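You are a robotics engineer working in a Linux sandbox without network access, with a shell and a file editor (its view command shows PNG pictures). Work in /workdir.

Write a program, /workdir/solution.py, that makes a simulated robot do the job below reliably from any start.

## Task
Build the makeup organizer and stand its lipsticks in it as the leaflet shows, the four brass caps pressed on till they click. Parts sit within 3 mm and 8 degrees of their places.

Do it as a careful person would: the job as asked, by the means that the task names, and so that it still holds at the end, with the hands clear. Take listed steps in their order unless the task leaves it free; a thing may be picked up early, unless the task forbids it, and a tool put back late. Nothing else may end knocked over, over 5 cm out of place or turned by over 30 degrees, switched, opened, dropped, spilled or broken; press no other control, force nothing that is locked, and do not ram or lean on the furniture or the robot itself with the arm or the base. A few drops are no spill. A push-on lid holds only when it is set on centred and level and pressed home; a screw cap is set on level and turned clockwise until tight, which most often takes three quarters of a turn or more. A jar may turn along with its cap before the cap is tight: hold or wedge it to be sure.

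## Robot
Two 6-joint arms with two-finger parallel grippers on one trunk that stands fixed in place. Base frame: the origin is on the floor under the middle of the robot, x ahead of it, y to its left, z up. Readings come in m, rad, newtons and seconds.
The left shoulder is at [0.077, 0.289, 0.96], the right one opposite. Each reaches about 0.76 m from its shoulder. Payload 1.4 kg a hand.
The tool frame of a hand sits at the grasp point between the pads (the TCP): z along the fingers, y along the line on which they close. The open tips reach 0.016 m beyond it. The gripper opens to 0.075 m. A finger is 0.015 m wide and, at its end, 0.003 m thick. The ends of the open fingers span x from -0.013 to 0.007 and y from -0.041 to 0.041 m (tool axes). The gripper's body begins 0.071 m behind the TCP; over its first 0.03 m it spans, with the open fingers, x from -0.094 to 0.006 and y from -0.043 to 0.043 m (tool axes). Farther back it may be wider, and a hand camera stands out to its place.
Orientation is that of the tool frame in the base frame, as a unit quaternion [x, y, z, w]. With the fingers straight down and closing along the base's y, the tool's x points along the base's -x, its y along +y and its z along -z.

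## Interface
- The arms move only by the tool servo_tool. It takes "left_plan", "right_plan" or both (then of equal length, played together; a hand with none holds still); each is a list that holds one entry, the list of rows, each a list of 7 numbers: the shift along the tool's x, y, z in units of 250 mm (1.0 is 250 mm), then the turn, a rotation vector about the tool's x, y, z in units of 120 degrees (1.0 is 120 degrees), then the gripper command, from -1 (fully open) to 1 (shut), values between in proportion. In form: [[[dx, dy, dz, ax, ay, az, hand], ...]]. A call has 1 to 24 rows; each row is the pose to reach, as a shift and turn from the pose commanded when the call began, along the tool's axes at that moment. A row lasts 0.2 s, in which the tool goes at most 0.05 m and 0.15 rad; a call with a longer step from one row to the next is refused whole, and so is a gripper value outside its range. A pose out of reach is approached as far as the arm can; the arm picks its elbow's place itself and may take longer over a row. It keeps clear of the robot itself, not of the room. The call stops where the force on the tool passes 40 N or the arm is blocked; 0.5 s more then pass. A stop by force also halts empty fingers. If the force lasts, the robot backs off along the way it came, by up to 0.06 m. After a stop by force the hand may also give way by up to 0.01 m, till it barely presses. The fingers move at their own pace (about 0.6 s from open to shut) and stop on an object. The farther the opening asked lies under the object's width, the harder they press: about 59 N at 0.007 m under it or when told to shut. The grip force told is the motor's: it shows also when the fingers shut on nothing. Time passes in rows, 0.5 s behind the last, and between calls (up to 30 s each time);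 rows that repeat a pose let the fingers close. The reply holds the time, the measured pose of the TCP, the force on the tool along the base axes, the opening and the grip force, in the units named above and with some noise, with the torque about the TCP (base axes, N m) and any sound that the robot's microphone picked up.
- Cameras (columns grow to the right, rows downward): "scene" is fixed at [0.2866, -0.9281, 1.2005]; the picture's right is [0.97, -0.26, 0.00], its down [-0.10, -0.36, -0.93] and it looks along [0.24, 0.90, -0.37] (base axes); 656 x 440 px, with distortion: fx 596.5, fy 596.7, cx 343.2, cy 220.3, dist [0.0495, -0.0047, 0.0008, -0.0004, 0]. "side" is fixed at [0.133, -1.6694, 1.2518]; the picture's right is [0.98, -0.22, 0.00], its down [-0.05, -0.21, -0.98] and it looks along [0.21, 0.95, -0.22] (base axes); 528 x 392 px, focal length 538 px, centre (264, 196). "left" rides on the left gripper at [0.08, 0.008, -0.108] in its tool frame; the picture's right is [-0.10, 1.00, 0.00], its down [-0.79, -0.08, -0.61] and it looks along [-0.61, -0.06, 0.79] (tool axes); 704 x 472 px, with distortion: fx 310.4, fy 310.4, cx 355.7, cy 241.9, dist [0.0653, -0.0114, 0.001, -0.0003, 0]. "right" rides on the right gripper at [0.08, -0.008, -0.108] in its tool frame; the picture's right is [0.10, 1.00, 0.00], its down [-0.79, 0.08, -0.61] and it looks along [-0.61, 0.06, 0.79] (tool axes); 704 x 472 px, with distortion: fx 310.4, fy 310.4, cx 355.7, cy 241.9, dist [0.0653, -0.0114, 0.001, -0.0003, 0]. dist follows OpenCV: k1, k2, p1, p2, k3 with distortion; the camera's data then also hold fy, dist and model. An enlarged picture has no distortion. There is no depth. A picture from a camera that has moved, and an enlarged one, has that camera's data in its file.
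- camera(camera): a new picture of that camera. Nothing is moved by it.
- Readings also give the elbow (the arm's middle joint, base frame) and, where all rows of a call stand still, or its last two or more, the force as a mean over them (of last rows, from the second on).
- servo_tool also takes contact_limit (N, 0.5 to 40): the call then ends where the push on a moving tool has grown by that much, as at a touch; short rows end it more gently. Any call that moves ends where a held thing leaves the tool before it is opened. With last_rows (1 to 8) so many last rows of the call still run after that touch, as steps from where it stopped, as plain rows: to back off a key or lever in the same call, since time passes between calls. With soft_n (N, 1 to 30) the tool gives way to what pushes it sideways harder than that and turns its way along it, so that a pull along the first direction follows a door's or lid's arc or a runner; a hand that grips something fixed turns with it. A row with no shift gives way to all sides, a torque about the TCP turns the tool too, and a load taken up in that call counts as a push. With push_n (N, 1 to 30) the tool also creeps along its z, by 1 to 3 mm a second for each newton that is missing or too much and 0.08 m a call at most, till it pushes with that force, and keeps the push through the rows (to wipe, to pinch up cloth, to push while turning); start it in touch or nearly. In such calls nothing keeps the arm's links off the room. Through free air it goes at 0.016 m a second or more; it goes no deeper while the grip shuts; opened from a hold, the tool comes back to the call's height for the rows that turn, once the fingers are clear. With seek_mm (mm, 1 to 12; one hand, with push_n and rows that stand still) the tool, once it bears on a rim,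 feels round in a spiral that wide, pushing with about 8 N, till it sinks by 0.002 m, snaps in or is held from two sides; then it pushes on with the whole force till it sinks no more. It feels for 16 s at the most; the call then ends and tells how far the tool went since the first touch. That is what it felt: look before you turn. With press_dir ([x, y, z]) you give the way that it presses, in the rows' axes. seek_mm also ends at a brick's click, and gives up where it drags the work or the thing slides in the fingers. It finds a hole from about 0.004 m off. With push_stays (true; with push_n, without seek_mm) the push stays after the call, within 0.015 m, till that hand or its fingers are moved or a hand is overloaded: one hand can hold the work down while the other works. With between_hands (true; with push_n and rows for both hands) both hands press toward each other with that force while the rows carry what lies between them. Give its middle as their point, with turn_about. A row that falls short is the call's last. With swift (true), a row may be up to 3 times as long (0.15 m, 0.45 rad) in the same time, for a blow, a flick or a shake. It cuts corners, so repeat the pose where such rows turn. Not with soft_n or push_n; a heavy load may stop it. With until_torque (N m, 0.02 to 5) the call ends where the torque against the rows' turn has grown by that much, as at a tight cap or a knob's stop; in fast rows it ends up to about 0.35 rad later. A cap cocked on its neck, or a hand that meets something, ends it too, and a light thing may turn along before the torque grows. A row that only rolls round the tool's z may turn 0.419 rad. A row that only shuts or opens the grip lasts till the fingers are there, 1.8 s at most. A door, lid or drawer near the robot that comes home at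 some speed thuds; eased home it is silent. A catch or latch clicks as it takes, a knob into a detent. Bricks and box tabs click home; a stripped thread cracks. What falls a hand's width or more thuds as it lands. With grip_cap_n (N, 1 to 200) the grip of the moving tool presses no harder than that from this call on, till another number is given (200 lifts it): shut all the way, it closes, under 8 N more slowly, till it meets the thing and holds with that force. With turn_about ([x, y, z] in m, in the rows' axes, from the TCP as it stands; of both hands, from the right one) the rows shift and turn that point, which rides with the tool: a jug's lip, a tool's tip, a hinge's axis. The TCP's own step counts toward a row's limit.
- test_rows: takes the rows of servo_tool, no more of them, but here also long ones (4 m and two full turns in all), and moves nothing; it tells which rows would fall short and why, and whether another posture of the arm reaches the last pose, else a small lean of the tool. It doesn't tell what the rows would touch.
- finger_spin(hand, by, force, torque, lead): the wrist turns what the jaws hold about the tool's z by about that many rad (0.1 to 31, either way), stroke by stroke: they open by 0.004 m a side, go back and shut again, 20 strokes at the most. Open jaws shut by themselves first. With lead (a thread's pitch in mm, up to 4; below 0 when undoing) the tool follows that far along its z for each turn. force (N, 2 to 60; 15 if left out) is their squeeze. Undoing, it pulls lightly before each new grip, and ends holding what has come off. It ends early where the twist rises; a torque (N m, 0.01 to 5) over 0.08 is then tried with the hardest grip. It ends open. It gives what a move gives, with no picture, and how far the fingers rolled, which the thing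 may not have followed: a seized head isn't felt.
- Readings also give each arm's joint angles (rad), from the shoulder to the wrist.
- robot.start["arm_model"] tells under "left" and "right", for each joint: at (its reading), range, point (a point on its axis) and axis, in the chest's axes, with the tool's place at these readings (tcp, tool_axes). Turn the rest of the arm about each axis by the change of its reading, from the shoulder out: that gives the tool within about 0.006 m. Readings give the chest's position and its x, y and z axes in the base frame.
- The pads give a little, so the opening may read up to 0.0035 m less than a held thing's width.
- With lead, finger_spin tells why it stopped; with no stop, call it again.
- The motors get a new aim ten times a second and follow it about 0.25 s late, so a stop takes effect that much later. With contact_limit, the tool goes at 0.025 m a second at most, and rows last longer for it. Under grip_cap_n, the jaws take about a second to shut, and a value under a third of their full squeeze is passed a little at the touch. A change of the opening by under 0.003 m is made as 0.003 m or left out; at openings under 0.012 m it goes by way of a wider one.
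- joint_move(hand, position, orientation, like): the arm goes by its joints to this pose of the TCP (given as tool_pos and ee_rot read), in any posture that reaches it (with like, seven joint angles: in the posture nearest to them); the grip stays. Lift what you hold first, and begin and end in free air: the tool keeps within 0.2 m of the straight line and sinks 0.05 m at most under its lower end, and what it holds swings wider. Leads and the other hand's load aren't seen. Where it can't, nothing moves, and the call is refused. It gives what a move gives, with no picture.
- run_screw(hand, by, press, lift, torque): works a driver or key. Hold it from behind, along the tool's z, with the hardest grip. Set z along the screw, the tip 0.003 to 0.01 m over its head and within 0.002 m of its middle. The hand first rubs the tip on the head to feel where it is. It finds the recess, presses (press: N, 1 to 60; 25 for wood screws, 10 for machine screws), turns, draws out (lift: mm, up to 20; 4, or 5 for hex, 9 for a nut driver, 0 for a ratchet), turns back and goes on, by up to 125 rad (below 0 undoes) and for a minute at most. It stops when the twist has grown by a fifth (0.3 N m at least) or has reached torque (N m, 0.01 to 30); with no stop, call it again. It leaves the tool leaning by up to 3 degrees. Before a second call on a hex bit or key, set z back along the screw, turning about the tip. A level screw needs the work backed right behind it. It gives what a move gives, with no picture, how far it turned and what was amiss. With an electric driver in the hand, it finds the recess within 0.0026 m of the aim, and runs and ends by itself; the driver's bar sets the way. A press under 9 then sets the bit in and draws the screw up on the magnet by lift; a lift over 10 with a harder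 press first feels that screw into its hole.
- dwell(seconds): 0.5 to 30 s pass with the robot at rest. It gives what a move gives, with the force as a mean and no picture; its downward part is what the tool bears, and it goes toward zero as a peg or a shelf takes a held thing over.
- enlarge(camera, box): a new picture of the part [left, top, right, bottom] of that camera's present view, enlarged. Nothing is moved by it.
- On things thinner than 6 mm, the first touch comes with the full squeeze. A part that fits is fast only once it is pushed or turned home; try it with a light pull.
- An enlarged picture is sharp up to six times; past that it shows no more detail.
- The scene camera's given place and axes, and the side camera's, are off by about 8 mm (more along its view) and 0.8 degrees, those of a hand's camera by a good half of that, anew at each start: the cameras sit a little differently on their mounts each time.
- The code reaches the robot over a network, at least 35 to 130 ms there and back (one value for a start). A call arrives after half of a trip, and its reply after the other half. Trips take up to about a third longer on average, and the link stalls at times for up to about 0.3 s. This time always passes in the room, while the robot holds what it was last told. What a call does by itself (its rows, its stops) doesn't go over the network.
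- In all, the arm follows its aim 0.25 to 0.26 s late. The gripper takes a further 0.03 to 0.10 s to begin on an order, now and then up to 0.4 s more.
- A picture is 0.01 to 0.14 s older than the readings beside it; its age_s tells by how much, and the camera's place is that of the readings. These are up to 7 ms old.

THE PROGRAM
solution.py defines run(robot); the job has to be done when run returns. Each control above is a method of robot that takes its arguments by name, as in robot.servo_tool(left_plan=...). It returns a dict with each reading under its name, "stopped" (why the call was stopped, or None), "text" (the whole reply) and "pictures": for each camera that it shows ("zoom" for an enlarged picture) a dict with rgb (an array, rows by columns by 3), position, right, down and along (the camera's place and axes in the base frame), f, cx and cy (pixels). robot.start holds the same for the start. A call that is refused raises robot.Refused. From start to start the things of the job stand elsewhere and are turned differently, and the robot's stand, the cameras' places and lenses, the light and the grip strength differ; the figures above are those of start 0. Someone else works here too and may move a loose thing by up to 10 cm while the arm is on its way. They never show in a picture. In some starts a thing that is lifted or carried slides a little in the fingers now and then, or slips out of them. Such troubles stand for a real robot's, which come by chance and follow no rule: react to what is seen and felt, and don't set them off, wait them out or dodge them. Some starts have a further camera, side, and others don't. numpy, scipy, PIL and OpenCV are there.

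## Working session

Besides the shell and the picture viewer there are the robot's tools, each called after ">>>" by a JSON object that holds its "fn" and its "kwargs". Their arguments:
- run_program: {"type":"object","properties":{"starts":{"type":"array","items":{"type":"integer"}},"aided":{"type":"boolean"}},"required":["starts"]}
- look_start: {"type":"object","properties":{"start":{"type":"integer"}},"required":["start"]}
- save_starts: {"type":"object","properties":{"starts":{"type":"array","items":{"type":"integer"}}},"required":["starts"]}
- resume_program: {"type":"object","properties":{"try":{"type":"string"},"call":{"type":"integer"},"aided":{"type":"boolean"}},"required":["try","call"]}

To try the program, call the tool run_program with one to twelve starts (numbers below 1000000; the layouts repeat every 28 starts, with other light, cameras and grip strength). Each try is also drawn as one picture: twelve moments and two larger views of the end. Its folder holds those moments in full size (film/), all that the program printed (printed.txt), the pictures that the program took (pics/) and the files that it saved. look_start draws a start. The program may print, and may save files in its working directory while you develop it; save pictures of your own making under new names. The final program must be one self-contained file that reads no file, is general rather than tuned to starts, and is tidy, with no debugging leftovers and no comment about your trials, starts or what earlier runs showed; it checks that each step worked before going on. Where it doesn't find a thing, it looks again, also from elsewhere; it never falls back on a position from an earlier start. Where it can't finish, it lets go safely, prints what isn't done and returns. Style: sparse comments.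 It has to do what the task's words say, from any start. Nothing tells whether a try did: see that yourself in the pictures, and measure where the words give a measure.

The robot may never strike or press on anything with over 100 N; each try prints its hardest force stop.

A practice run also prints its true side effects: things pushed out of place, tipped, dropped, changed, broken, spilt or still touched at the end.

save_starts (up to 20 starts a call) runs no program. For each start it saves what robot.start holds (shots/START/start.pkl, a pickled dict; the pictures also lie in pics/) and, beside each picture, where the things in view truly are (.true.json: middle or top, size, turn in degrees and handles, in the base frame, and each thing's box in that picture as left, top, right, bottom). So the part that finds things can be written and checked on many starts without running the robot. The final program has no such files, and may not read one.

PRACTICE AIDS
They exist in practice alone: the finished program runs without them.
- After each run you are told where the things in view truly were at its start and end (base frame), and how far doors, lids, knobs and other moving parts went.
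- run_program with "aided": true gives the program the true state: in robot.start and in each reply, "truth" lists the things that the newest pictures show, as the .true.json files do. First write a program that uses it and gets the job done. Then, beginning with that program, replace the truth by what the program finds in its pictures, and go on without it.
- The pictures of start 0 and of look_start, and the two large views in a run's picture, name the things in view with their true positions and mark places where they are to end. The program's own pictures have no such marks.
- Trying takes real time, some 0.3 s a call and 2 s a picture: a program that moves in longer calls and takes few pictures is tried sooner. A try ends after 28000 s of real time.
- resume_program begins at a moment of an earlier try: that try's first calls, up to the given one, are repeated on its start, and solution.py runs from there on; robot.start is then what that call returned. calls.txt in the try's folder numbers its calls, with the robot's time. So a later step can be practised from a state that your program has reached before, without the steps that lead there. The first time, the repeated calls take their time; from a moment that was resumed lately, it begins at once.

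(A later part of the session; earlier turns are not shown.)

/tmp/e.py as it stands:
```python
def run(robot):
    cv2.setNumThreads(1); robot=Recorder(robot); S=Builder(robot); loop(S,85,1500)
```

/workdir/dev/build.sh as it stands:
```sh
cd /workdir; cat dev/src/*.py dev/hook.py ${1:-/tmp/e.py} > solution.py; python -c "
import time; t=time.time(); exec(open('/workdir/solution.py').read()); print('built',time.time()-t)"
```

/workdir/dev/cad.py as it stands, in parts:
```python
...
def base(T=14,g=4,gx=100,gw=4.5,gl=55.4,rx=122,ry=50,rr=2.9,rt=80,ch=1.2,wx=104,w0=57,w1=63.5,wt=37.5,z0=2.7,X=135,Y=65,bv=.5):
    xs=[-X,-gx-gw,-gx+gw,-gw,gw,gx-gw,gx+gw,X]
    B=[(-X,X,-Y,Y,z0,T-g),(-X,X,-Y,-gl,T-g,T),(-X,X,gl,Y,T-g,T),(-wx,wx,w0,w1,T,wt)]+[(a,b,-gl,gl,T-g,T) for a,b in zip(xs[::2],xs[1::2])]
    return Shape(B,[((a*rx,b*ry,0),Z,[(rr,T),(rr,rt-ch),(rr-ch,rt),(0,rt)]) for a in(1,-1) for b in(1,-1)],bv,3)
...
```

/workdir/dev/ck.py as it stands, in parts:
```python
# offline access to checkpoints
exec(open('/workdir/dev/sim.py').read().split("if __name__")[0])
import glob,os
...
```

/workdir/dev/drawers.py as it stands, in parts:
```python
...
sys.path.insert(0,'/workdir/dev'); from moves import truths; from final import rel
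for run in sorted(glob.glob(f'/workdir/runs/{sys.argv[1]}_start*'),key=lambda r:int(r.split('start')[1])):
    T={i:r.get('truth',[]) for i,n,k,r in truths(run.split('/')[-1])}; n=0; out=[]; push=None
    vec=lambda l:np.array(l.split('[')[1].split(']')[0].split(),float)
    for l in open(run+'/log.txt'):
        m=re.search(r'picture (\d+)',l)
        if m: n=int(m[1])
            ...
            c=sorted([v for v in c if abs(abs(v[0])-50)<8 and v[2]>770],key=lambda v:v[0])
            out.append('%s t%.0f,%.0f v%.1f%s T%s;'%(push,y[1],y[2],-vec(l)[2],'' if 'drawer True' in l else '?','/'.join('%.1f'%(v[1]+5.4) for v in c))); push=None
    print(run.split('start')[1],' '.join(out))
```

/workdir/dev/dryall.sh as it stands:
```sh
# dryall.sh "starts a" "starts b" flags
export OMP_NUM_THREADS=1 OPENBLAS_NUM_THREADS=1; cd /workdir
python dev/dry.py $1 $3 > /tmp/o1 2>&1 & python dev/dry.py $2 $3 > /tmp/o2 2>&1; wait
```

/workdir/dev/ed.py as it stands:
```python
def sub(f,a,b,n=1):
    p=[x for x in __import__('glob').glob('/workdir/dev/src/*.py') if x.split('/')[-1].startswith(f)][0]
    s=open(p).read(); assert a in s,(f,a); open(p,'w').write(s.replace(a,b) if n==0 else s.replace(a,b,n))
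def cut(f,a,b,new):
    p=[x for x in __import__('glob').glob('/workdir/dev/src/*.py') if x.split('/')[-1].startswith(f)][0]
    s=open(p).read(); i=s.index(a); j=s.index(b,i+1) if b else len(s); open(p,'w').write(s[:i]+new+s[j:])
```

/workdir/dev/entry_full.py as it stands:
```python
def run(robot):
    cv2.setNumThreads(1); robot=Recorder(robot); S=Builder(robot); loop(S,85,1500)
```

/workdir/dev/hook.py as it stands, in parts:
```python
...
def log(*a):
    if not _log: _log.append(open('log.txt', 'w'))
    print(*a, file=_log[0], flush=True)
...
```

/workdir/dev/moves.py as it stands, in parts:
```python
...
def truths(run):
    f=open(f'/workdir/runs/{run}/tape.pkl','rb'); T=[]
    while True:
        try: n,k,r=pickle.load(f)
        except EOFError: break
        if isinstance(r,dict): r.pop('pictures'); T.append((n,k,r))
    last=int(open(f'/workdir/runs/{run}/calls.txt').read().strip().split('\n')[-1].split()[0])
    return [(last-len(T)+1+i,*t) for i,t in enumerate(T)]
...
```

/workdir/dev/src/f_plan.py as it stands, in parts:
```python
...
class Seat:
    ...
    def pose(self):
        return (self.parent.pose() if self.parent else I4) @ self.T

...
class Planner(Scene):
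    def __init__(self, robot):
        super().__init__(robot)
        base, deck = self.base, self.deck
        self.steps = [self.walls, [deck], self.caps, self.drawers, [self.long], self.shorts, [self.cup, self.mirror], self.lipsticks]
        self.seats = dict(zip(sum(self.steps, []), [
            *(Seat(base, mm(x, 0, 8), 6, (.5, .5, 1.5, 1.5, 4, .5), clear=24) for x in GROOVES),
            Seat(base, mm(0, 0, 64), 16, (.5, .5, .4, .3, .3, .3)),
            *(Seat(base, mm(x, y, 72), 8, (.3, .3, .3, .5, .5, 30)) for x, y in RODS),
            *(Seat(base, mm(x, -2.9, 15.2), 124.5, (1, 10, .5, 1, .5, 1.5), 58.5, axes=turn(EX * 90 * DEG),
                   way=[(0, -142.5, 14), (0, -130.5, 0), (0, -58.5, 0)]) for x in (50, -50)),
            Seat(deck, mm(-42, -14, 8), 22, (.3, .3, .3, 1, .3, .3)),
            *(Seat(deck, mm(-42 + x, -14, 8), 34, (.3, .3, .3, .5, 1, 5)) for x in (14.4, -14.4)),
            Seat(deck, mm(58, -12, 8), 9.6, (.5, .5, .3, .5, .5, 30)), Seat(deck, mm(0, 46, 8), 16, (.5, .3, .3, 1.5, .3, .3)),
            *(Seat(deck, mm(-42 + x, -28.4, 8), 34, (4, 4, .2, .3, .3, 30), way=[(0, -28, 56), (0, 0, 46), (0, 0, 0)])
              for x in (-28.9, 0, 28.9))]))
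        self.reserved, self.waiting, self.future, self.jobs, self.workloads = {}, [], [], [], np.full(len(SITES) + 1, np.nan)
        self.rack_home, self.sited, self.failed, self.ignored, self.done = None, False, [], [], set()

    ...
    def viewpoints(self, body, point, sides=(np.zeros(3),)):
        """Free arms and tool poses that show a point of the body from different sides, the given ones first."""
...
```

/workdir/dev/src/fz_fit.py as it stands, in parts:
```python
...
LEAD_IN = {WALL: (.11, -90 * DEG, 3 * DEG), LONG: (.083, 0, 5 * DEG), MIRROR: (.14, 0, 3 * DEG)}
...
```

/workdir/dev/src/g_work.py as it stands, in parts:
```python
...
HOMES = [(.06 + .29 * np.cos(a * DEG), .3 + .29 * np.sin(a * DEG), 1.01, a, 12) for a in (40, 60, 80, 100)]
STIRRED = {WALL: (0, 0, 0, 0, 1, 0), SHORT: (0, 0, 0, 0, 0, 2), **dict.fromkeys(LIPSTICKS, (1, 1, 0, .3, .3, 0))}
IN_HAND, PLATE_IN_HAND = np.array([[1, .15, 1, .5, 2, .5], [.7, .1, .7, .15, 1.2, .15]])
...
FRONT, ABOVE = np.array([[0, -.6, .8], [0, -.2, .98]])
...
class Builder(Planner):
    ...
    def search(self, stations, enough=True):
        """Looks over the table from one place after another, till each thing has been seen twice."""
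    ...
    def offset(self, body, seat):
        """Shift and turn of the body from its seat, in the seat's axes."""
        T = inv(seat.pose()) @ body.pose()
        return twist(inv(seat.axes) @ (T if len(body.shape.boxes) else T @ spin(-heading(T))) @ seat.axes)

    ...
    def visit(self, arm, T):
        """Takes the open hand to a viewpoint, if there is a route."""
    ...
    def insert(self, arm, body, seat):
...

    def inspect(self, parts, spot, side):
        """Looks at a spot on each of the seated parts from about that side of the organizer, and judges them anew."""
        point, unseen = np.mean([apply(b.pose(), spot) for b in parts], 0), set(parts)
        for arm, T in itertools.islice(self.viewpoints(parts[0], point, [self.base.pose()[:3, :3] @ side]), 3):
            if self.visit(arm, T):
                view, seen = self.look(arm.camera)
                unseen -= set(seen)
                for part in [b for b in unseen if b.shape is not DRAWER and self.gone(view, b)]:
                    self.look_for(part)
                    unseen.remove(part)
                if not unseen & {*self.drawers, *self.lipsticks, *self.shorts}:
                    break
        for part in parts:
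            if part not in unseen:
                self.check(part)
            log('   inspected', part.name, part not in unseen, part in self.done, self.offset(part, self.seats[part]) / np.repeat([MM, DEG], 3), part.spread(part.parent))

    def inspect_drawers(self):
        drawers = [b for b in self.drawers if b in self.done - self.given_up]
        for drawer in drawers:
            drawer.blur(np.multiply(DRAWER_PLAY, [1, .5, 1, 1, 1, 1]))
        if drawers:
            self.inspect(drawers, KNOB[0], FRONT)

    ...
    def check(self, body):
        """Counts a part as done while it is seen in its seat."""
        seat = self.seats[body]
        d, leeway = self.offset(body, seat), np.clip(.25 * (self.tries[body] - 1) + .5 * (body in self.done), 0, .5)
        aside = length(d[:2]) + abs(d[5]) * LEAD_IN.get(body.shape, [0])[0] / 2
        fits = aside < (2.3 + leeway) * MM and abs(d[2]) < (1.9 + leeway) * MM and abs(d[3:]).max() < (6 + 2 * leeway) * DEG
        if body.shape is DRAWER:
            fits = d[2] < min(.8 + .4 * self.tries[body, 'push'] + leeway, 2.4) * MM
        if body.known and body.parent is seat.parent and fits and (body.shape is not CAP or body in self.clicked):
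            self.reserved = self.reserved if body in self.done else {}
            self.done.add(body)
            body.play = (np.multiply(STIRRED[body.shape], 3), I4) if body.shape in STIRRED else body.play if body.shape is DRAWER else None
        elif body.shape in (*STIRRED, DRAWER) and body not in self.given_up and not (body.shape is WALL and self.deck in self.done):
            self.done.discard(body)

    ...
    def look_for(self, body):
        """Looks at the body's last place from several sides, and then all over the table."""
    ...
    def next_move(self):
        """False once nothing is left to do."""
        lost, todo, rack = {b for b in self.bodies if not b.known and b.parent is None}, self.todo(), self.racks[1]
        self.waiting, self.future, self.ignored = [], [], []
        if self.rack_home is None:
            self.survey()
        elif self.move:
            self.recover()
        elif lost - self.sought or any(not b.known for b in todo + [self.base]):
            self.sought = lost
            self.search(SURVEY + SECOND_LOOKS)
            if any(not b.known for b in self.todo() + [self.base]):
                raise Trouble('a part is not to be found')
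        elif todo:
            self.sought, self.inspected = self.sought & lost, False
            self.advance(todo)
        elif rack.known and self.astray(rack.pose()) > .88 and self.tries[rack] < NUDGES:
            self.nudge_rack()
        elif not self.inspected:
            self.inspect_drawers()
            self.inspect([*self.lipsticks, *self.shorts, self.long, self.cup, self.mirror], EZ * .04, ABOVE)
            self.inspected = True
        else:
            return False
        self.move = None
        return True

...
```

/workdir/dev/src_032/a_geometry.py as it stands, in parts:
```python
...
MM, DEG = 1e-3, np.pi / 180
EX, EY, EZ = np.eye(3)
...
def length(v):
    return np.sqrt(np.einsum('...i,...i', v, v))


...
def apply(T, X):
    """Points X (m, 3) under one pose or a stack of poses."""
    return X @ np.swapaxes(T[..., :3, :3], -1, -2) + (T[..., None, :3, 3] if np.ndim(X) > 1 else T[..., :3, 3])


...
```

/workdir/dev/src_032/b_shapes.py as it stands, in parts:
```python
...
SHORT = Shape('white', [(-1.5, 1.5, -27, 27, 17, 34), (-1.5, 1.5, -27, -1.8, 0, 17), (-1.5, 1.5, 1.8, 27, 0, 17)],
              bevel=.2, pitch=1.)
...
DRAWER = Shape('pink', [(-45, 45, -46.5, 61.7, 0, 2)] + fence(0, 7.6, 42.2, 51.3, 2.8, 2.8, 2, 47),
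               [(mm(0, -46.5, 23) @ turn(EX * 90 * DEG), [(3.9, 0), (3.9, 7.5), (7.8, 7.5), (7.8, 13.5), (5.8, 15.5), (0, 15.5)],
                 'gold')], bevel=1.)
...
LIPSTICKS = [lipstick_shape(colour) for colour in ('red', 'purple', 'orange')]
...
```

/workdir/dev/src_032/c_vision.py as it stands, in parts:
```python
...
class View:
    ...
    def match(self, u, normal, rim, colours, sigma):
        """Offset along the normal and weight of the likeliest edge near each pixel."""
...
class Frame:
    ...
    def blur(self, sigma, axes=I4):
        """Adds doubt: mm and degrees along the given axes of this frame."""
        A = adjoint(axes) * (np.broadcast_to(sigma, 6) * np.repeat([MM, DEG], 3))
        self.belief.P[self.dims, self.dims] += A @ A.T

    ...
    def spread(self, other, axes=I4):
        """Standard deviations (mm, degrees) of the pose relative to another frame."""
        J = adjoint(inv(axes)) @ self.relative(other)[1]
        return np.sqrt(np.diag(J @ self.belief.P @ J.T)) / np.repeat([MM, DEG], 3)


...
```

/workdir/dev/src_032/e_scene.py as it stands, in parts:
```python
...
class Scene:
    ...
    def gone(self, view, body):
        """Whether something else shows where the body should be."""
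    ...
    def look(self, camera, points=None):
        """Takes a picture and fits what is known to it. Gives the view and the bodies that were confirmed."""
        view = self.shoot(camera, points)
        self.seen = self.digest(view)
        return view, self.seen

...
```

```bash
cd /workdir; (nohup nice sh dev/dryall.sh "0 1 2 3 4 5 6 7 8 9 10 11 12 13" "14 15 16 17 18 19 20 21 22 23 24 25 26 27" "-s3" >/dev/null 2>&1 &) ; cat > dev/lip.py <<'EOF'
# lip.py batch: lipstick placements: last drive state, seen offset after release, true offset against the deck
import sys,glob,re,numpy as np
sys.path.insert(0,'/workdir/dev'); from moves import truths; from final import rel
np.set_printoptions(precision=1,suppress=True,linewidth=200)
X={'red':-70.9,'purple':-42,'orange':-13.1}
for run in sorted(glob.glob(f'/workdir/runs/{sys.argv[1]}_start*'),key=lambda r:int(r.split('start')[1])):
    T={i:r.get('truth',[]) for i,n,k,r in truths(run.split('/')[-1])}; n=0; cur=None; out=[]
    vec=lambda l:np.array(l.split('[')[-1].split(']')[0].split(),float)
    for l in open(run+'/log.txt'):
        m=re.search(r'picture (\d+)',l)
        if m: n=int(m[1])
        m=re.match(r'plan (\w+) lipstick (left|right) row \d+ tilt (\d+)',l)
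        if m: cur=dict(name=m[1],tilt=m[2][0]+m[3]) if ' seat ' in l else None
        if not cur: continue
        if 'passed' in l or 'caught' in l: cur['last']=vec(l)
        if l.startswith('placed') and 'lipstick' in l and 'last' in cur:
            b=[t for t in T[n] if 'deck' in t['name']]; c=[t for t in T[n] if cur['name'] in t['name']]
            t=rel(c[0],b[0])[:2]-[X[cur['name']],-28.4] if b and c else ''
            out.append('%s %s last%s tilt%s seen%s true%s'%(cur['name'][0],cur['tilt'],cur['last'][:2],cur['last'][3:5],vec(l)[:2],t)); cur=None
    print(run.split('start')[1],re.sub(' +',' ','\n    '.join(out)))
EOF
python dev/lip.py 032
```

```text
112 p l28 last[-0.5 -1.6] tilt[-0.2 0.1] seen[-0.3 -0.4] true[-0.1 0.4]
 o r28 last[ 0.9 -0. ] tilt[0. 0.] seen[-0.6 0.1] true[0. 0.4]
 r l28 last[0.4 1.4] tilt[0.1 0. ] seen[-0.3 2.2] true[0.5 2.4]
113 
114 p l35 last[-0.3 0. ] tilt[-0.1 -0.2] seen[ 1.2 -0.3] true[ 1. -0.]
 r l28 last[ 1.7 -0.7] tilt[-0.1 -0.2] seen[ 1.6 -2. ] true[ 1.9 -2. ]
 r l28 last[ 0.8 -0.3] tilt[-0. -0.1] seen[-0. -0.3] true[-0.1 -0.1]
 o r42 last[0.4 1.3] tilt[0.2 0.1] seen[-0.3 0.8] true[-1.9 -1.1]
115 
116 p r28 last[ 0.1 -1.1] tilt[0. 0.2] seen[-0.2 -0.5] true[-0.7 0.6]
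 o l20 last[-0.6 -0.2] tilt[0.1 0. ] seen[-1.3 -0.3] true[-0.5 0.1]
 r r28 last[-1.2 0.3] tilt[0. 0.2] seen[0.3 0.6] true[0. 1.1]
117 p l35 last[-1.8 -1.6] tilt[-0.2 0.2] seen[-2. -0.8] true[-2.4 -0.7]
 o l20 last[-0.6 -0.4] tilt[-0.3 0.3] seen[0.3 1. ] true[0.7 1.3]
 p l28 last[-1. -1.1] tilt[-0.1 0.1] seen[-0.7 -0.5] true[ 0.8 -0.3]
 r l35 last[-0.1 -0.4] tilt[-0.2 0.1] seen[-0.6 0.8] true[0.3 0.4]
118 p r28 last[ 0.5 -0.7] tilt[-0.1 -0.1] seen[ 0.7 -1.3] true[ 1.4 -1.8]
 r r28 last[ 1.8 -1.8] tilt[-0.2 -0.3] seen[0.4 0.2] true[ 0.9 -0.3]
 o r61 last[ 1.3 -2.6] tilt[-0.4 -0.2] seen[1. 0.8] true[0.4 0.6]
 r l35 last[0.5 0.3] tilt[ 0.3 -0.1] seen[-1.3 1.2] true[-0.2 0.5]
119 p l28 last[-0.8 -0. ] tilt[-0.1 -0.1] seen[ 0.5 -0.3] true[0. 0.8]
 o l28 last[-1.3 0.9] tilt[-0. 0.] seen[-0.3 1.1] true[-2.8 1.9]
 r l28 last[-1.7 0.8] tilt[0.1 0.4] seen[ 0.7 -0.6] true[-0.1 0.9]
120 p l47 last[-0.1 0.7] tilt[0.1 0.2] seen[-0.3 0.1] true[-1.3 0.2]
 o l42 last[ 0.2 -0.2] tilt[-0. -0.] seen[ 2. -0.5] true[1. 0.]
 r r42 last[-1.1 1.2] tilt[ 0.3 -0. ] seen[0.3 0.6] true[0.1 1. ]
121 p l47 last[0. 0.6] tilt[-0. 0.1] seen[-2.6 -0.7] true[-3. 0.4]
 p l47 last[ 1.2 -0.7] tilt[-0. -0.2] seen[1.4 0.3] true[0.1 1.2]
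 o l42 last[-0.9 0.7] tilt[0.1 0.1] seen[0.3 0.6] true[0. 0.8]
 r r47 last[-0.5 -0.1] tilt[-0.2 0.2] seen[1.7 3. ] true[1.3 3.4]
 r r42 last[-0. -0.1] tilt[-0.2 -0. ] seen[-0.1 1.4] true[-0.4 2.4]Traceback (most recent call last):
  File "/workdir/dev/lip.py", line 15, in <module>
    if 'passed' in l or 'caught' in l: cur['last']=vec(l)
                                                   ~~~^^^
  File "/workdir/dev/lip.py", line 8, in <lambda>
    vec=lambda l:np.array(l.split('[')[-1].split(']')[0].split(),float)
                 ~~~~~~~~^^^^^^^^^^^^^^^^^^^^^^^^^^^^^^^^^^^^^^^^^^^^^^
ValueError: could not convert string to float: 'EVENT'
```

```bash
cd /workdir; for s in 119 124 114; do echo == $s; grep -nE "inspected (red|pur|ora)|END (red|pur|ora)|placed (red|pur|ora)" runs/032_start$s/log.txt | cut -c1-170; done; tail -45 runs/032_start119/log.txt | grep -E "look|picture" | cut -c1-260; cat dev/src/c_vision.py | sed -n 130,296p
```

```text
== 119
167:placed orange lipstick [ 2.04  1.94  0.18 -0.16  0.16  0.  ]
187:placed red lipstick [ 1.51 -0.6   0.01  0.03 -0.03  0.  ]
922:placed purple lipstick [ 0.48 -0.33  0.09 -0.28  0.15  0.  ]
1053:placed orange lipstick [-0.26  1.15  0.3   0.14 -0.52  0.  ]
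1071:placed red lipstick [-0.17 -0.09 -0.   -0.09  0.1   0.  ]
1102:placed red lipstick [ 0.73 -0.61  0.06 -0.23 -0.05 -0.  ]
1168:   inspected red lipstick True True [ 0.87 -0.53  0.07 -0.29 -0.07 -0.  ] [0.22 0.15 0.13 0.15 0.2  2.81]
1169:   inspected purple lipstick True True [-0.02 -0.22 -0.42 -0.28  0.2   0.  ] [0.18 0.13 0.03 0.14 0.17 2.68]
1170:   inspected orange lipstick True True [-1.31 -0.05  0.   -0.87 -0.46 -0.  ] [0.16 0.16 0.07 0.16 0.15 2.8 ]
1192:END red lipstick True [ 0.87 -0.53  0.07 -0.29 -0.07 -0.  ]
1193:END purple lipstick True [-0.02 -0.22 -0.42 -0.28  0.2   0.  ]
1194:END orange lipstick True [-1.31 -0.05  0.   -0.87 -0.46 -0.  ]
== 124
271:placed red lipstick [ 2.61  0.87  0.25  0.06  0.46 -0.  ]
305:placed purple lipstick [-0.96 -0.3  -0.37 -0.06  0.17  0.  ]
468:placed orange lipstick [ 3.04 -1.79  0.02  0.05 -0.   -0.  ]
1117:placed purple lipstick [-0.47  0.1  -0.06 -0.06 -0.01 -0.  ]
1291:placed purple lipstick [-0.67 -0.07  0.08  0.08  0.11 -0.  ]
1344:placed red lipstick [-1.04 -2.    0.05  0.34  0.17 -0.  ]
1545:placed orange lipstick [-1.23  3.09  0.2  -0.07 -0.23 -0.  ]
1643:placed orange lipstick [ 0.69  0.34 -0.24  0.14 -0.1   0.  ]
1689:   inspected red lipstick True True [-0.16 -2.49 -0.43  0.19 -0.38  0.  ] [0.19 0.15 0.01 0.16 0.18 3.06]
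1690:   inspected purple lipstick True True [-0.21 -0.32 -0.19  0.35 -0.08  0.  ] [0.16 0.13 0.01 0.15 0.16 2.68]
1691:   inspected orange lipstick True True [-0.11  0.72 -0.35  0.17  0.23 -0.  ] [0.16 0.14 0.06 0.14 0.15 2.65]
1713:END red lipstick True [-0.16 -2.49 -0.43  0.19 -0.38  0.  ]
1714:END purple lipstick True [-0.21 -0.32 -0.19  0.35 -0.08  0.  ]
1715:END orange lipstick True [-0.11  0.72 -0.35  0.17  0.23 -0.  ]
== 114
268:placed orange lipstick [-0.71  0.62  0.17 -0.2  -0.08 -0.  ]
437:placed orange lipstick [ 1.51 -0.02  0.05 -0.12  0.04  0.  ]
956:placed purple lipstick [ 1.21 -0.33  0.04 -0.13  0.06  0.  ]
987:placed red lipstick [ 1.63 -2.03  0.05 -0.12  0.06  0.  ]
1019:placed red lipstick [-0.03 -0.29  0.   -0.2   0.12  0.  ]
1059:placed orange lipstick [-0.3   0.8   0.32  0.19 -0.12  0.  ]
1068:   inspected red lipstick True True [-0.15 -0.48 -0.12 -0.45  0.11  0.  ] [0.18 0.18 0.06 0.17 0.17 2.79]
1069:   inspected purple lipstick True True [ 0.45 -0.73 -0.2  -0.64  0.25  0.  ] [0.16 0.19 0.04 0.18 0.16 3.65]
1070:   inspected orange lipstick True True [-1.77  0.25 -0.46  0.48 -0.03  0.  ] [0.13 0.18 0.07 0.16 0.14 2.46]
1124:   inspected red lipstick True True [-0.03 -0.33 -0.24 -0.37  0.01  0.  ] [0.1  0.12 0.04 0.12 0.1  2.79]
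1125:   inspected purple lipstick True True [ 0.49 -0.59 -0.23 -0.52  0.31  0.  ] [0.09 0.11 0.03 0.11 0.09 3.65]
1126:   inspected orange lipstick True True [-1.87 -0.33 -0.42  0.05  0.01 -0.  ] [0.07 0.11 0.04 0.11 0.08 2.46]
1148:END red lipstick True [-0.03 -0.33 -0.24 -0.37  0.01  0.  ]
1149:END purple lipstick True [ 0.49 -0.59 -0.23 -0.52  0.31  0.  ]
1150:END orange lipstick True [-1.87 -0.33 -0.42  0.05  0.01 -0.  ]
  look right base 0.80/304 deck 0.93/51 drawer 0.15/1 drawer 0.63/54 wall rac 0.72/268 mirror r 0.89/219 wall 1.00/11 wall 0.97/16 cap 0.87/18
  picture 1040
  look right base 0.74/206 deck 0.82/28 wall rac 0.71/294 mirror r 0.83/226 wall 0.95/0 cap 0.90/23
  picture 1042
  look right base 0.83/201 deck 0.86/180 drawer 0.56/10 wall rac 0.94/122 mirror r 0.34/237 wall 0.94/13 mirror 0.88/33 cap 0.87/23 cap 0.85/29
  picture 1048
  look left base 0.80/226 deck 0.76/306 drawer 0.48/95 drawer 0.58/79 mirror r 0.81/12 wall 0.74/17 wall 0.73/16 wall 0.89/16 short di 0.82/7 short di 0.72/19 long div 0.62/14 mirror 0.64/6 cup 0.41/116 red lips 0.67/39 purple l 0.64/20 orange l 0.51/27 cap 0.
  picture 1051
  look left base 0.84/47 deck 0.75/316 drawer 0.67/17 wall rac 0.84/218 mirror r 0.53/33 short di 0.90/39 short di 0.75/32 long div 0.79/18 mirror 0.79/143 cup 0.68/132 red lips 0.75/43 purple l 0.66/48 orange l 0.66/70 cap 0.61/23 cap 0.56/21
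  picture 1053
    def put(self, parent, T, sigma, axes=I4):
        """Forgets the past: the frame is at T in the parent."""
        self.parent, self.belief.T[self.index] = parent, T
        self.belief.P[self.dims] = self.belief.P[:, self.dims] = 0
        self.blur(sigma, axes)

    def shift(self, T):
        """Moves the frame by T in its own axes."""
        A, P = adjoint(inv(T)), self.belief.P
        P[self.dims] = A @ P[self.dims]
        P[:, self.dims] = P[:, self.dims] @ A.T
        self.belief.T[self.index] = self.local @ T

    def attach(self, parent):
        """Changes the parent and keeps what is known of the pose."""
        T, J = self.relative(parent)
        P = self.belief.P
        P[self.dims] = J @ P
        P[:, self.dims] = P @ J.T
        self.parent, self.belief.T[self.index] = parent, T

    def spread(self, other, axes=I4):
        """Standard deviations (mm, degrees) of the pose relative to another frame."""
        J = adjoint(inv(axes)) @ self.relative(other)[1]
        return np.sqrt(np.diag(J @ self.belief.P @ J.T)) / np.repeat([MM, DEG], 3)


class Belief:
    def __init__(self):
        self.T, self.P = np.zeros((0, 4, 4)), np.zeros((0, 0))

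    def save(self):
        return self.T.copy(), self.P.copy()

    def restore(self, saved):
        self.T, self.P = saved[0].copy(), saved[1].copy()

    def observe(self, H, error, sigma):
        PH = self.P @ H.T
        gain = PH @ np.linalg.inv(H @ PH + np.diag(np.square(sigma)))
        self.T = self.T @ step((gain @ error).reshape(-1, 6))
        self.P -= gain @ PH.T
        self.P = (self.P + self.P.T) / 2


class Fit:
    """Fits the edges of some bodies to a picture and updates the belief if they match."""

    def __init__(self, view, bodies, blockers):
        self.view, self.bodies, self.blockers, self.belief = view, bodies, blockers, view.camera.belief
        self.quality, self.evidence, self.count = 0., 0., 0

    def sample(self):
        view, rows = self.view, []
        eye, back = view.camera.pose()[:3, 3], inv(view.camera.pose())
        others, balls = self.blockers()
        for k, body in enumerate(self.bodies):
            T = body.pose()
            E = body.shape.outline(apply(inv(T), eye))
            C = apply(back @ T, E[:, :3])
            u = view.project(C)
            keep = (C[:, 2] > .02) & (view.at(view.valid, u) > 0) & (np.linalg.norm(np.cross(unit(C), E[:, 3:6] @ (back @ T)[:3, :3].T), axis=1) > .25)
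            cell = np.round(u[keep] / 4) @ [1, 1e3] + E[keep, 9] * 1e6
            E = E[keep][np.sort(np.unique(cell, return_index=True)[1])]
            E = E[thin(len(E), 700)]
            E = E[~body.shape.hides(apply(inv(T), eye), E[:, :3])]
            E = E[~hidden(eye, apply(T, E[:, :3]), [o for o in others if o[0] is not body], balls)]
            rows.append(np.c_[E, np.full(len(E), k)])
        E = np.vstack(rows)
        self.E, self.owner, self.colours = E, E[:, 11].astype(int), E[:, 10].astype(int)
        self.rim, self.count = E[:, 6:9].any(1), len(E)
        self.edge = np.unique(E[:, 9] + 1000 * E[:, 11], return_inverse=True)[1]

    def linearise(self):
        """Pixels and normals of the samples, and how the bodies' twists move the pixels."""
        view, E = self.view, self.E
        X, H = zip(*(body.relative(view.camera) for body in self.bodies))
        X = np.array(X)[self.owner]
        R = X[:, :3, :3]
        C = np.einsum('nij,nj->ni', R, E[:, :3]) + X[:, :3, 3]
        D = (R[:, :2] - C[:, :2, None] / C[:, 2:, None] * R[:, 2:]) * (view.f / C[:, 2:, None])
        normal = unit(np.einsum('nij,nj->ni', D, E[:, 3:6]))[:, ::-1] * [1, -1]
        normal[np.einsum('nij,nj,ni->n', D, E[:, 6:9], normal) < 0] *= -1
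        full = np.zeros((len(E), 2, len(self.bodies), 6))
        full[np.arange(len(E)), :, self.owner] = np.concatenate([D, np.cross(E[:, None, :3], D)], 2)
        self.u, self.normal, self.depth = view.project(C), normal, C[:, 2]
        return full.reshape(len(E), 2, -1), np.vstack(H)

    def search(self, reach):
        """Draws poses from the belief, keeps the best and narrows in; gives the error terms of the winner."""
        D, H = self.linearise()
        value, vector = np.linalg.eigh(H @ self.belief.P @ H.T)
        value, vector = value[value > 1e-11], vector[:, value > 1e-11]
        pick = thin(self.count, 160)
        D, u, n = D[pick] @ (vector * np.sqrt(value)), self.u[pick], self.normal[pick]
        _, pixels, axes = np.linalg.svd(np.einsum('nik,ni->nk', D, n) / np.sqrt(len(u)), full_matrices=False)
        if pixels[0] < 1.2:
            return np.zeros(len(H.T))
        axes, pixels = axes[:8] * np.minimum(1, reach / (pixels[:8, None] + 1e-9)), np.minimum(pixels[:8], reach)
        D = D @ axes.T
        signs = np.c_[n[:, 0] ** 2 - n[:, 1] ** 2, 2 * n[:, 0] * n[:, 1], n * self.rim[pick, None]].astype(np.float32)
        best, width = np.zeros((1, len(pixels))), np.full(len(pixels), 1.3)
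        for blur in [b for b in (12, 6, 3) if b < pixels[0] / 2] + [1.5]:
            Z = np.vstack([best, best[np.arange(900) % len(best)] + RANDOM.normal(size=(900, len(pixels))) * width])
            at = u + np.tensordot(Z, D, (1, 2))
            score = 0
            for colour in set(self.colours[pick]):
                own = self.colours[pick] == colour
                score = score + np.einsum('hnk,nk->h', self.view.at(self.view.response(NAMES[colour], blur), at[:, own]), signs[own])
            score = score * 2.5 * blur / len(u) - .004 * (Z ** 2).sum(1)
            best, width = Z[np.argsort(-score)[:10]], np.minimum(.7, .8 * blur / (pixels + 1e-9))
        return self.belief.P @ H.T @ (vector / np.sqrt(value)) @ (best[0] @ axes)

    def run(self, least=.45, reach=60):
        """True if the bodies were found, False if not, None if too little of them can show."""
        belief = self.belief
        start = belief.T
        self.sample()
        if self.count < 14:
            return None
        delta = self.search(reach)
        for k, sigma in enumerate((3, 2.5, 2, 1.5, 1.2, 1, 1)):
            belief.T = start @ step(delta.reshape(-1, 6))
            if k in (0, 3):
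                self.sample()
                if self.count < 14:
                    belief.T = start
                    return None
            D, H = self.linearise()
            scale = self.view.f * MM / self.depth
            offset, weight = self.view.match(self.u, self.normal, self.rim, self.colours, sigma * max(1, np.median(scale) / 5))
            # The samples of one edge share the error of the model.
            shared = np.bincount(self.edge, weight)[self.edge] / 2 * (.25 ** 2 + (.1 * scale) ** 2)
            J = np.einsum('nik,ni->nk', D, self.normal)
            JW = J.T * (weight / (shared + .5 ** 2))
            A, PH = JW @ J, belief.P @ H.T
            gain = PH @ np.linalg.inv(np.eye(len(A)) + A @ H @ PH)
            delta = gain @ (JW @ offset + A @ H @ delta)
        sums = [np.bincount(self.owner, x, len(self.bodies)) for x in (weight * (.3 + self.rim), .3 + self.rim)]
        self.quality, self.qualities, self.amounts = sums[0].sum() / sums[1].sum(), sums[0] / (sums[1] + 1e-9), sums[1]
        self.evidence = (weight - .35).sum()
        if self.quality < least:
            belief.T = start
            return False
        belief.T = start @ step(delta.reshape(-1, 6))
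        belief.P = belief.P - gain @ A @ PH.T
        belief.P = (belief.P + belief.P.T) / 2
        return True


def hidden(eye, X, others, balls):
    """Which points lie behind the other things (owner, shape, pose, margin) or the arms' balls."""
    rays, lengths = unit(X - eye), np.linalg.norm(X - eye, axis=1)

    def passes(centres, radii):
        along = rays @ (centres - eye).T
        return (((centres - eye) ** 2).sum(1) - along ** 2 < radii ** 2) & (along > 0) & (along - radii < lengths[:, None])

    hit = passes(balls[np.linalg.norm(balls - eye, axis=1) > BALL.radius], BALL.radius).any(1)
    near = passes(np.reshape([apply(T, s.centre) for _, s, T, _ in others], (-1, 3)), np.array([s.radius + m for _, s, _, m in others]))
    for (_, shape, T, margin), maybe in zip(others, near.T):
        maybe = maybe & ~hit
        if maybe.any():
            hit[maybe] = shape.hides(apply(inv(T), eye), apply(inv(T), X[maybe]), margin)
    return hit
```

```bash
cd /workdir; cat /tmp/o1 /tmp/o2; cat dev/sim.py | head -30; cat > /tmp/p.py <<'EOF'
import sys; sys.path.insert(0,'dev')
from ed import *
sub('g_','(1, 1, 0, .3, .3, 0))}','(1, 1, 0, 0, 0, 0))}')
sub('f_','34, (4, 4, .2, .3, .3, 30), way','34, (4, 4, .2, .15, .15, 30), way')
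cut('g_','    def inspect(self, parts','    def inspect_drawers','''    def inspect(self, parts, spot, side, looks=1):
        """Looks at a spot on each of the seated parts from about that side of the organizer, and judges them anew."""
        point, sightings = np.mean([apply(b.pose(), spot) for b in parts], 0), Counter()
        for arm, T in itertools.islice(self.viewpoints(parts[0], point, [self.base.pose()[:3, :3] @ side]), looks + 2):
            if self.visit(arm, T):
                view, seen = self.look(arm.camera)
                sightings.update(seen)
                for part in [b for b in parts if not sightings[b] and b.shape is not DRAWER and self.gone(view, b)]:
                    self.look_for(part)
                    sightings[part] = looks
                if all(sightings[b] >= looks for b in parts if b.shape in (DRAWER, SHORT, *LIPSTICKS)):
                    break
        for part in parts:
            if sightings[part]:
                self.check(part)
            log('   inspected', part.name, sightings[part], part in self.done, self.offset(part, self.seats[part]) / np.repeat([MM, DEG], 3), part.spread(part.parent))

''')
sub('g_','''            self.inspect([*self.lipsticks, *self.shorts, self.long, self.cup, self.mirror], EZ * .04, ABOVE)
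''','''            for lipstick in self.lipsticks:
                lipstick.blur(STIRRED[lipstick.shape])
            self.inspect([*self.lipsticks, *self.shorts, self.long, self.cup, self.mirror], EZ * .04, ABOVE, 2)
''')
sub('g_','''        aside = length(d[:2]) + abs(d[5]) * LEAD_IN.get(body.shape, [0])[0] / 2
''','''        aside = length(d[:2]) + abs(d[5]) * LEAD_IN.get(body.shape, [0])[0] / 2 + .3 * MM * (body.shape in LIPSTICKS)
''')
EOF
python /tmp/p.py; sed -i "s/'' if 'drawer True' in l else '?'/'?' if 'drawer 0' in l else ''/" dev/drawers.py
```

```text
# kinematic dry run of the whole job: perfect arms, perfect sight
exec(open('/workdir/dev/fake.py').read())
import time
ns['log']=lambda *a: LOG.append(' '.join(map(str,a)))
LOG=[]
def play(a,path,*x,**k): a.reading=a.q=np.array(path)[-1]; [setattr(l,'joint',turn(ax*t)) for l,ax,t in zip(a.links,a.axes,a.q-ZERO)]; a.gap=a.opening if not a.held else a.gap; a.scene.sounds+='snap'; return {}
def grip(a,o,s=None): a.opening=o; a.gap=o or a.scene.width; return {a.name+'_grasp_force':0}
Arm.play=play; Arm.grip=grip; Arm.relax=lambda a:None; Arm.take_command=lambda a:None
Scene.look=lambda S,c,p=None:(setattr(S,"seen",S.bodies),S.bodies); Scene.gone=lambda *a:False
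Builder.search=lambda *a:None
_p=Builder.pinch
def pinch(S,m): S.width=m.grips.width[m.row]; _p(S,m)
Builder.pinch=pinch
_l=Builder.let_go
def let_go(S,m):
    _l(S,m); m.body.put(m.seat.parent,m.seat.T@m.seat.way[-1],0)
Builder.let_go=let_go
Fitting.run=lambda f:f.arm.play([f.arm.solve(f.tool(np.array([0,0,f.seat.short,0,0,0])))[0]])=={}
def dry(S,verbose=False):
    del LOG[:]; t=time.time(); S.rack_home=S.racks[1].pose(); R0=S.racks[1].pose(); err=''
    for a in S.arms: a.lost=False; play(a,[a.solve(station(a,*HOMES[0]))[0]])
    for n in range(60):
        todo=[b for st in S.steps for b in st if b.known and b not in S.done]
        if not todo: break
        st=[st for st in S.steps if todo[0] in st][0]
        try: S.advance([b for b in todo if b in st])
        except Trouble as e: err=str(e); break
    else: err='endless'
    a0=S.astray(S.racks[1].pose()); S.rack_before=S.racks[1].pose()
    while not err and S.astray(S.racks[1].pose())>.88 and S.tries[S.racks[1]]<NUDGES: S.nudge_rack()
```

```bash
cd /workdir; nproc; ps aux | grep dry.py | head -3; sleep 100; cat /tmp/o1 /tmp/o2
```

```text
2
agent    14855  0.0  0.0   4320  2560 ?        S    00:57   0:00 grep dry.py
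0 ok parks 5 drags 1 base 0.46 -0.04 -90 rack 0.66/1 worst 4.3 long divi 79s  
1 ok parks 2 drags 1 base 0.46 0.06 -90 rack 0.43/1 worst 4.4 long divi 55s  
14 ok parks 2 drags 1 base 0.46 -0.00 -79 rack 0.53/0 worst 3.7 long divi 75s  
```

```bash
cd /workdir; sh dev/build.sh dev/entry_full.py; rm -rf dev/src_033; cp -r dev/src dev/src_033; df -h /workdir | tail -1; du -sh runs
```

```text
built 0.8580789566040039
/dev/vda        252G   16G   66G  19% /
14G	runs
```

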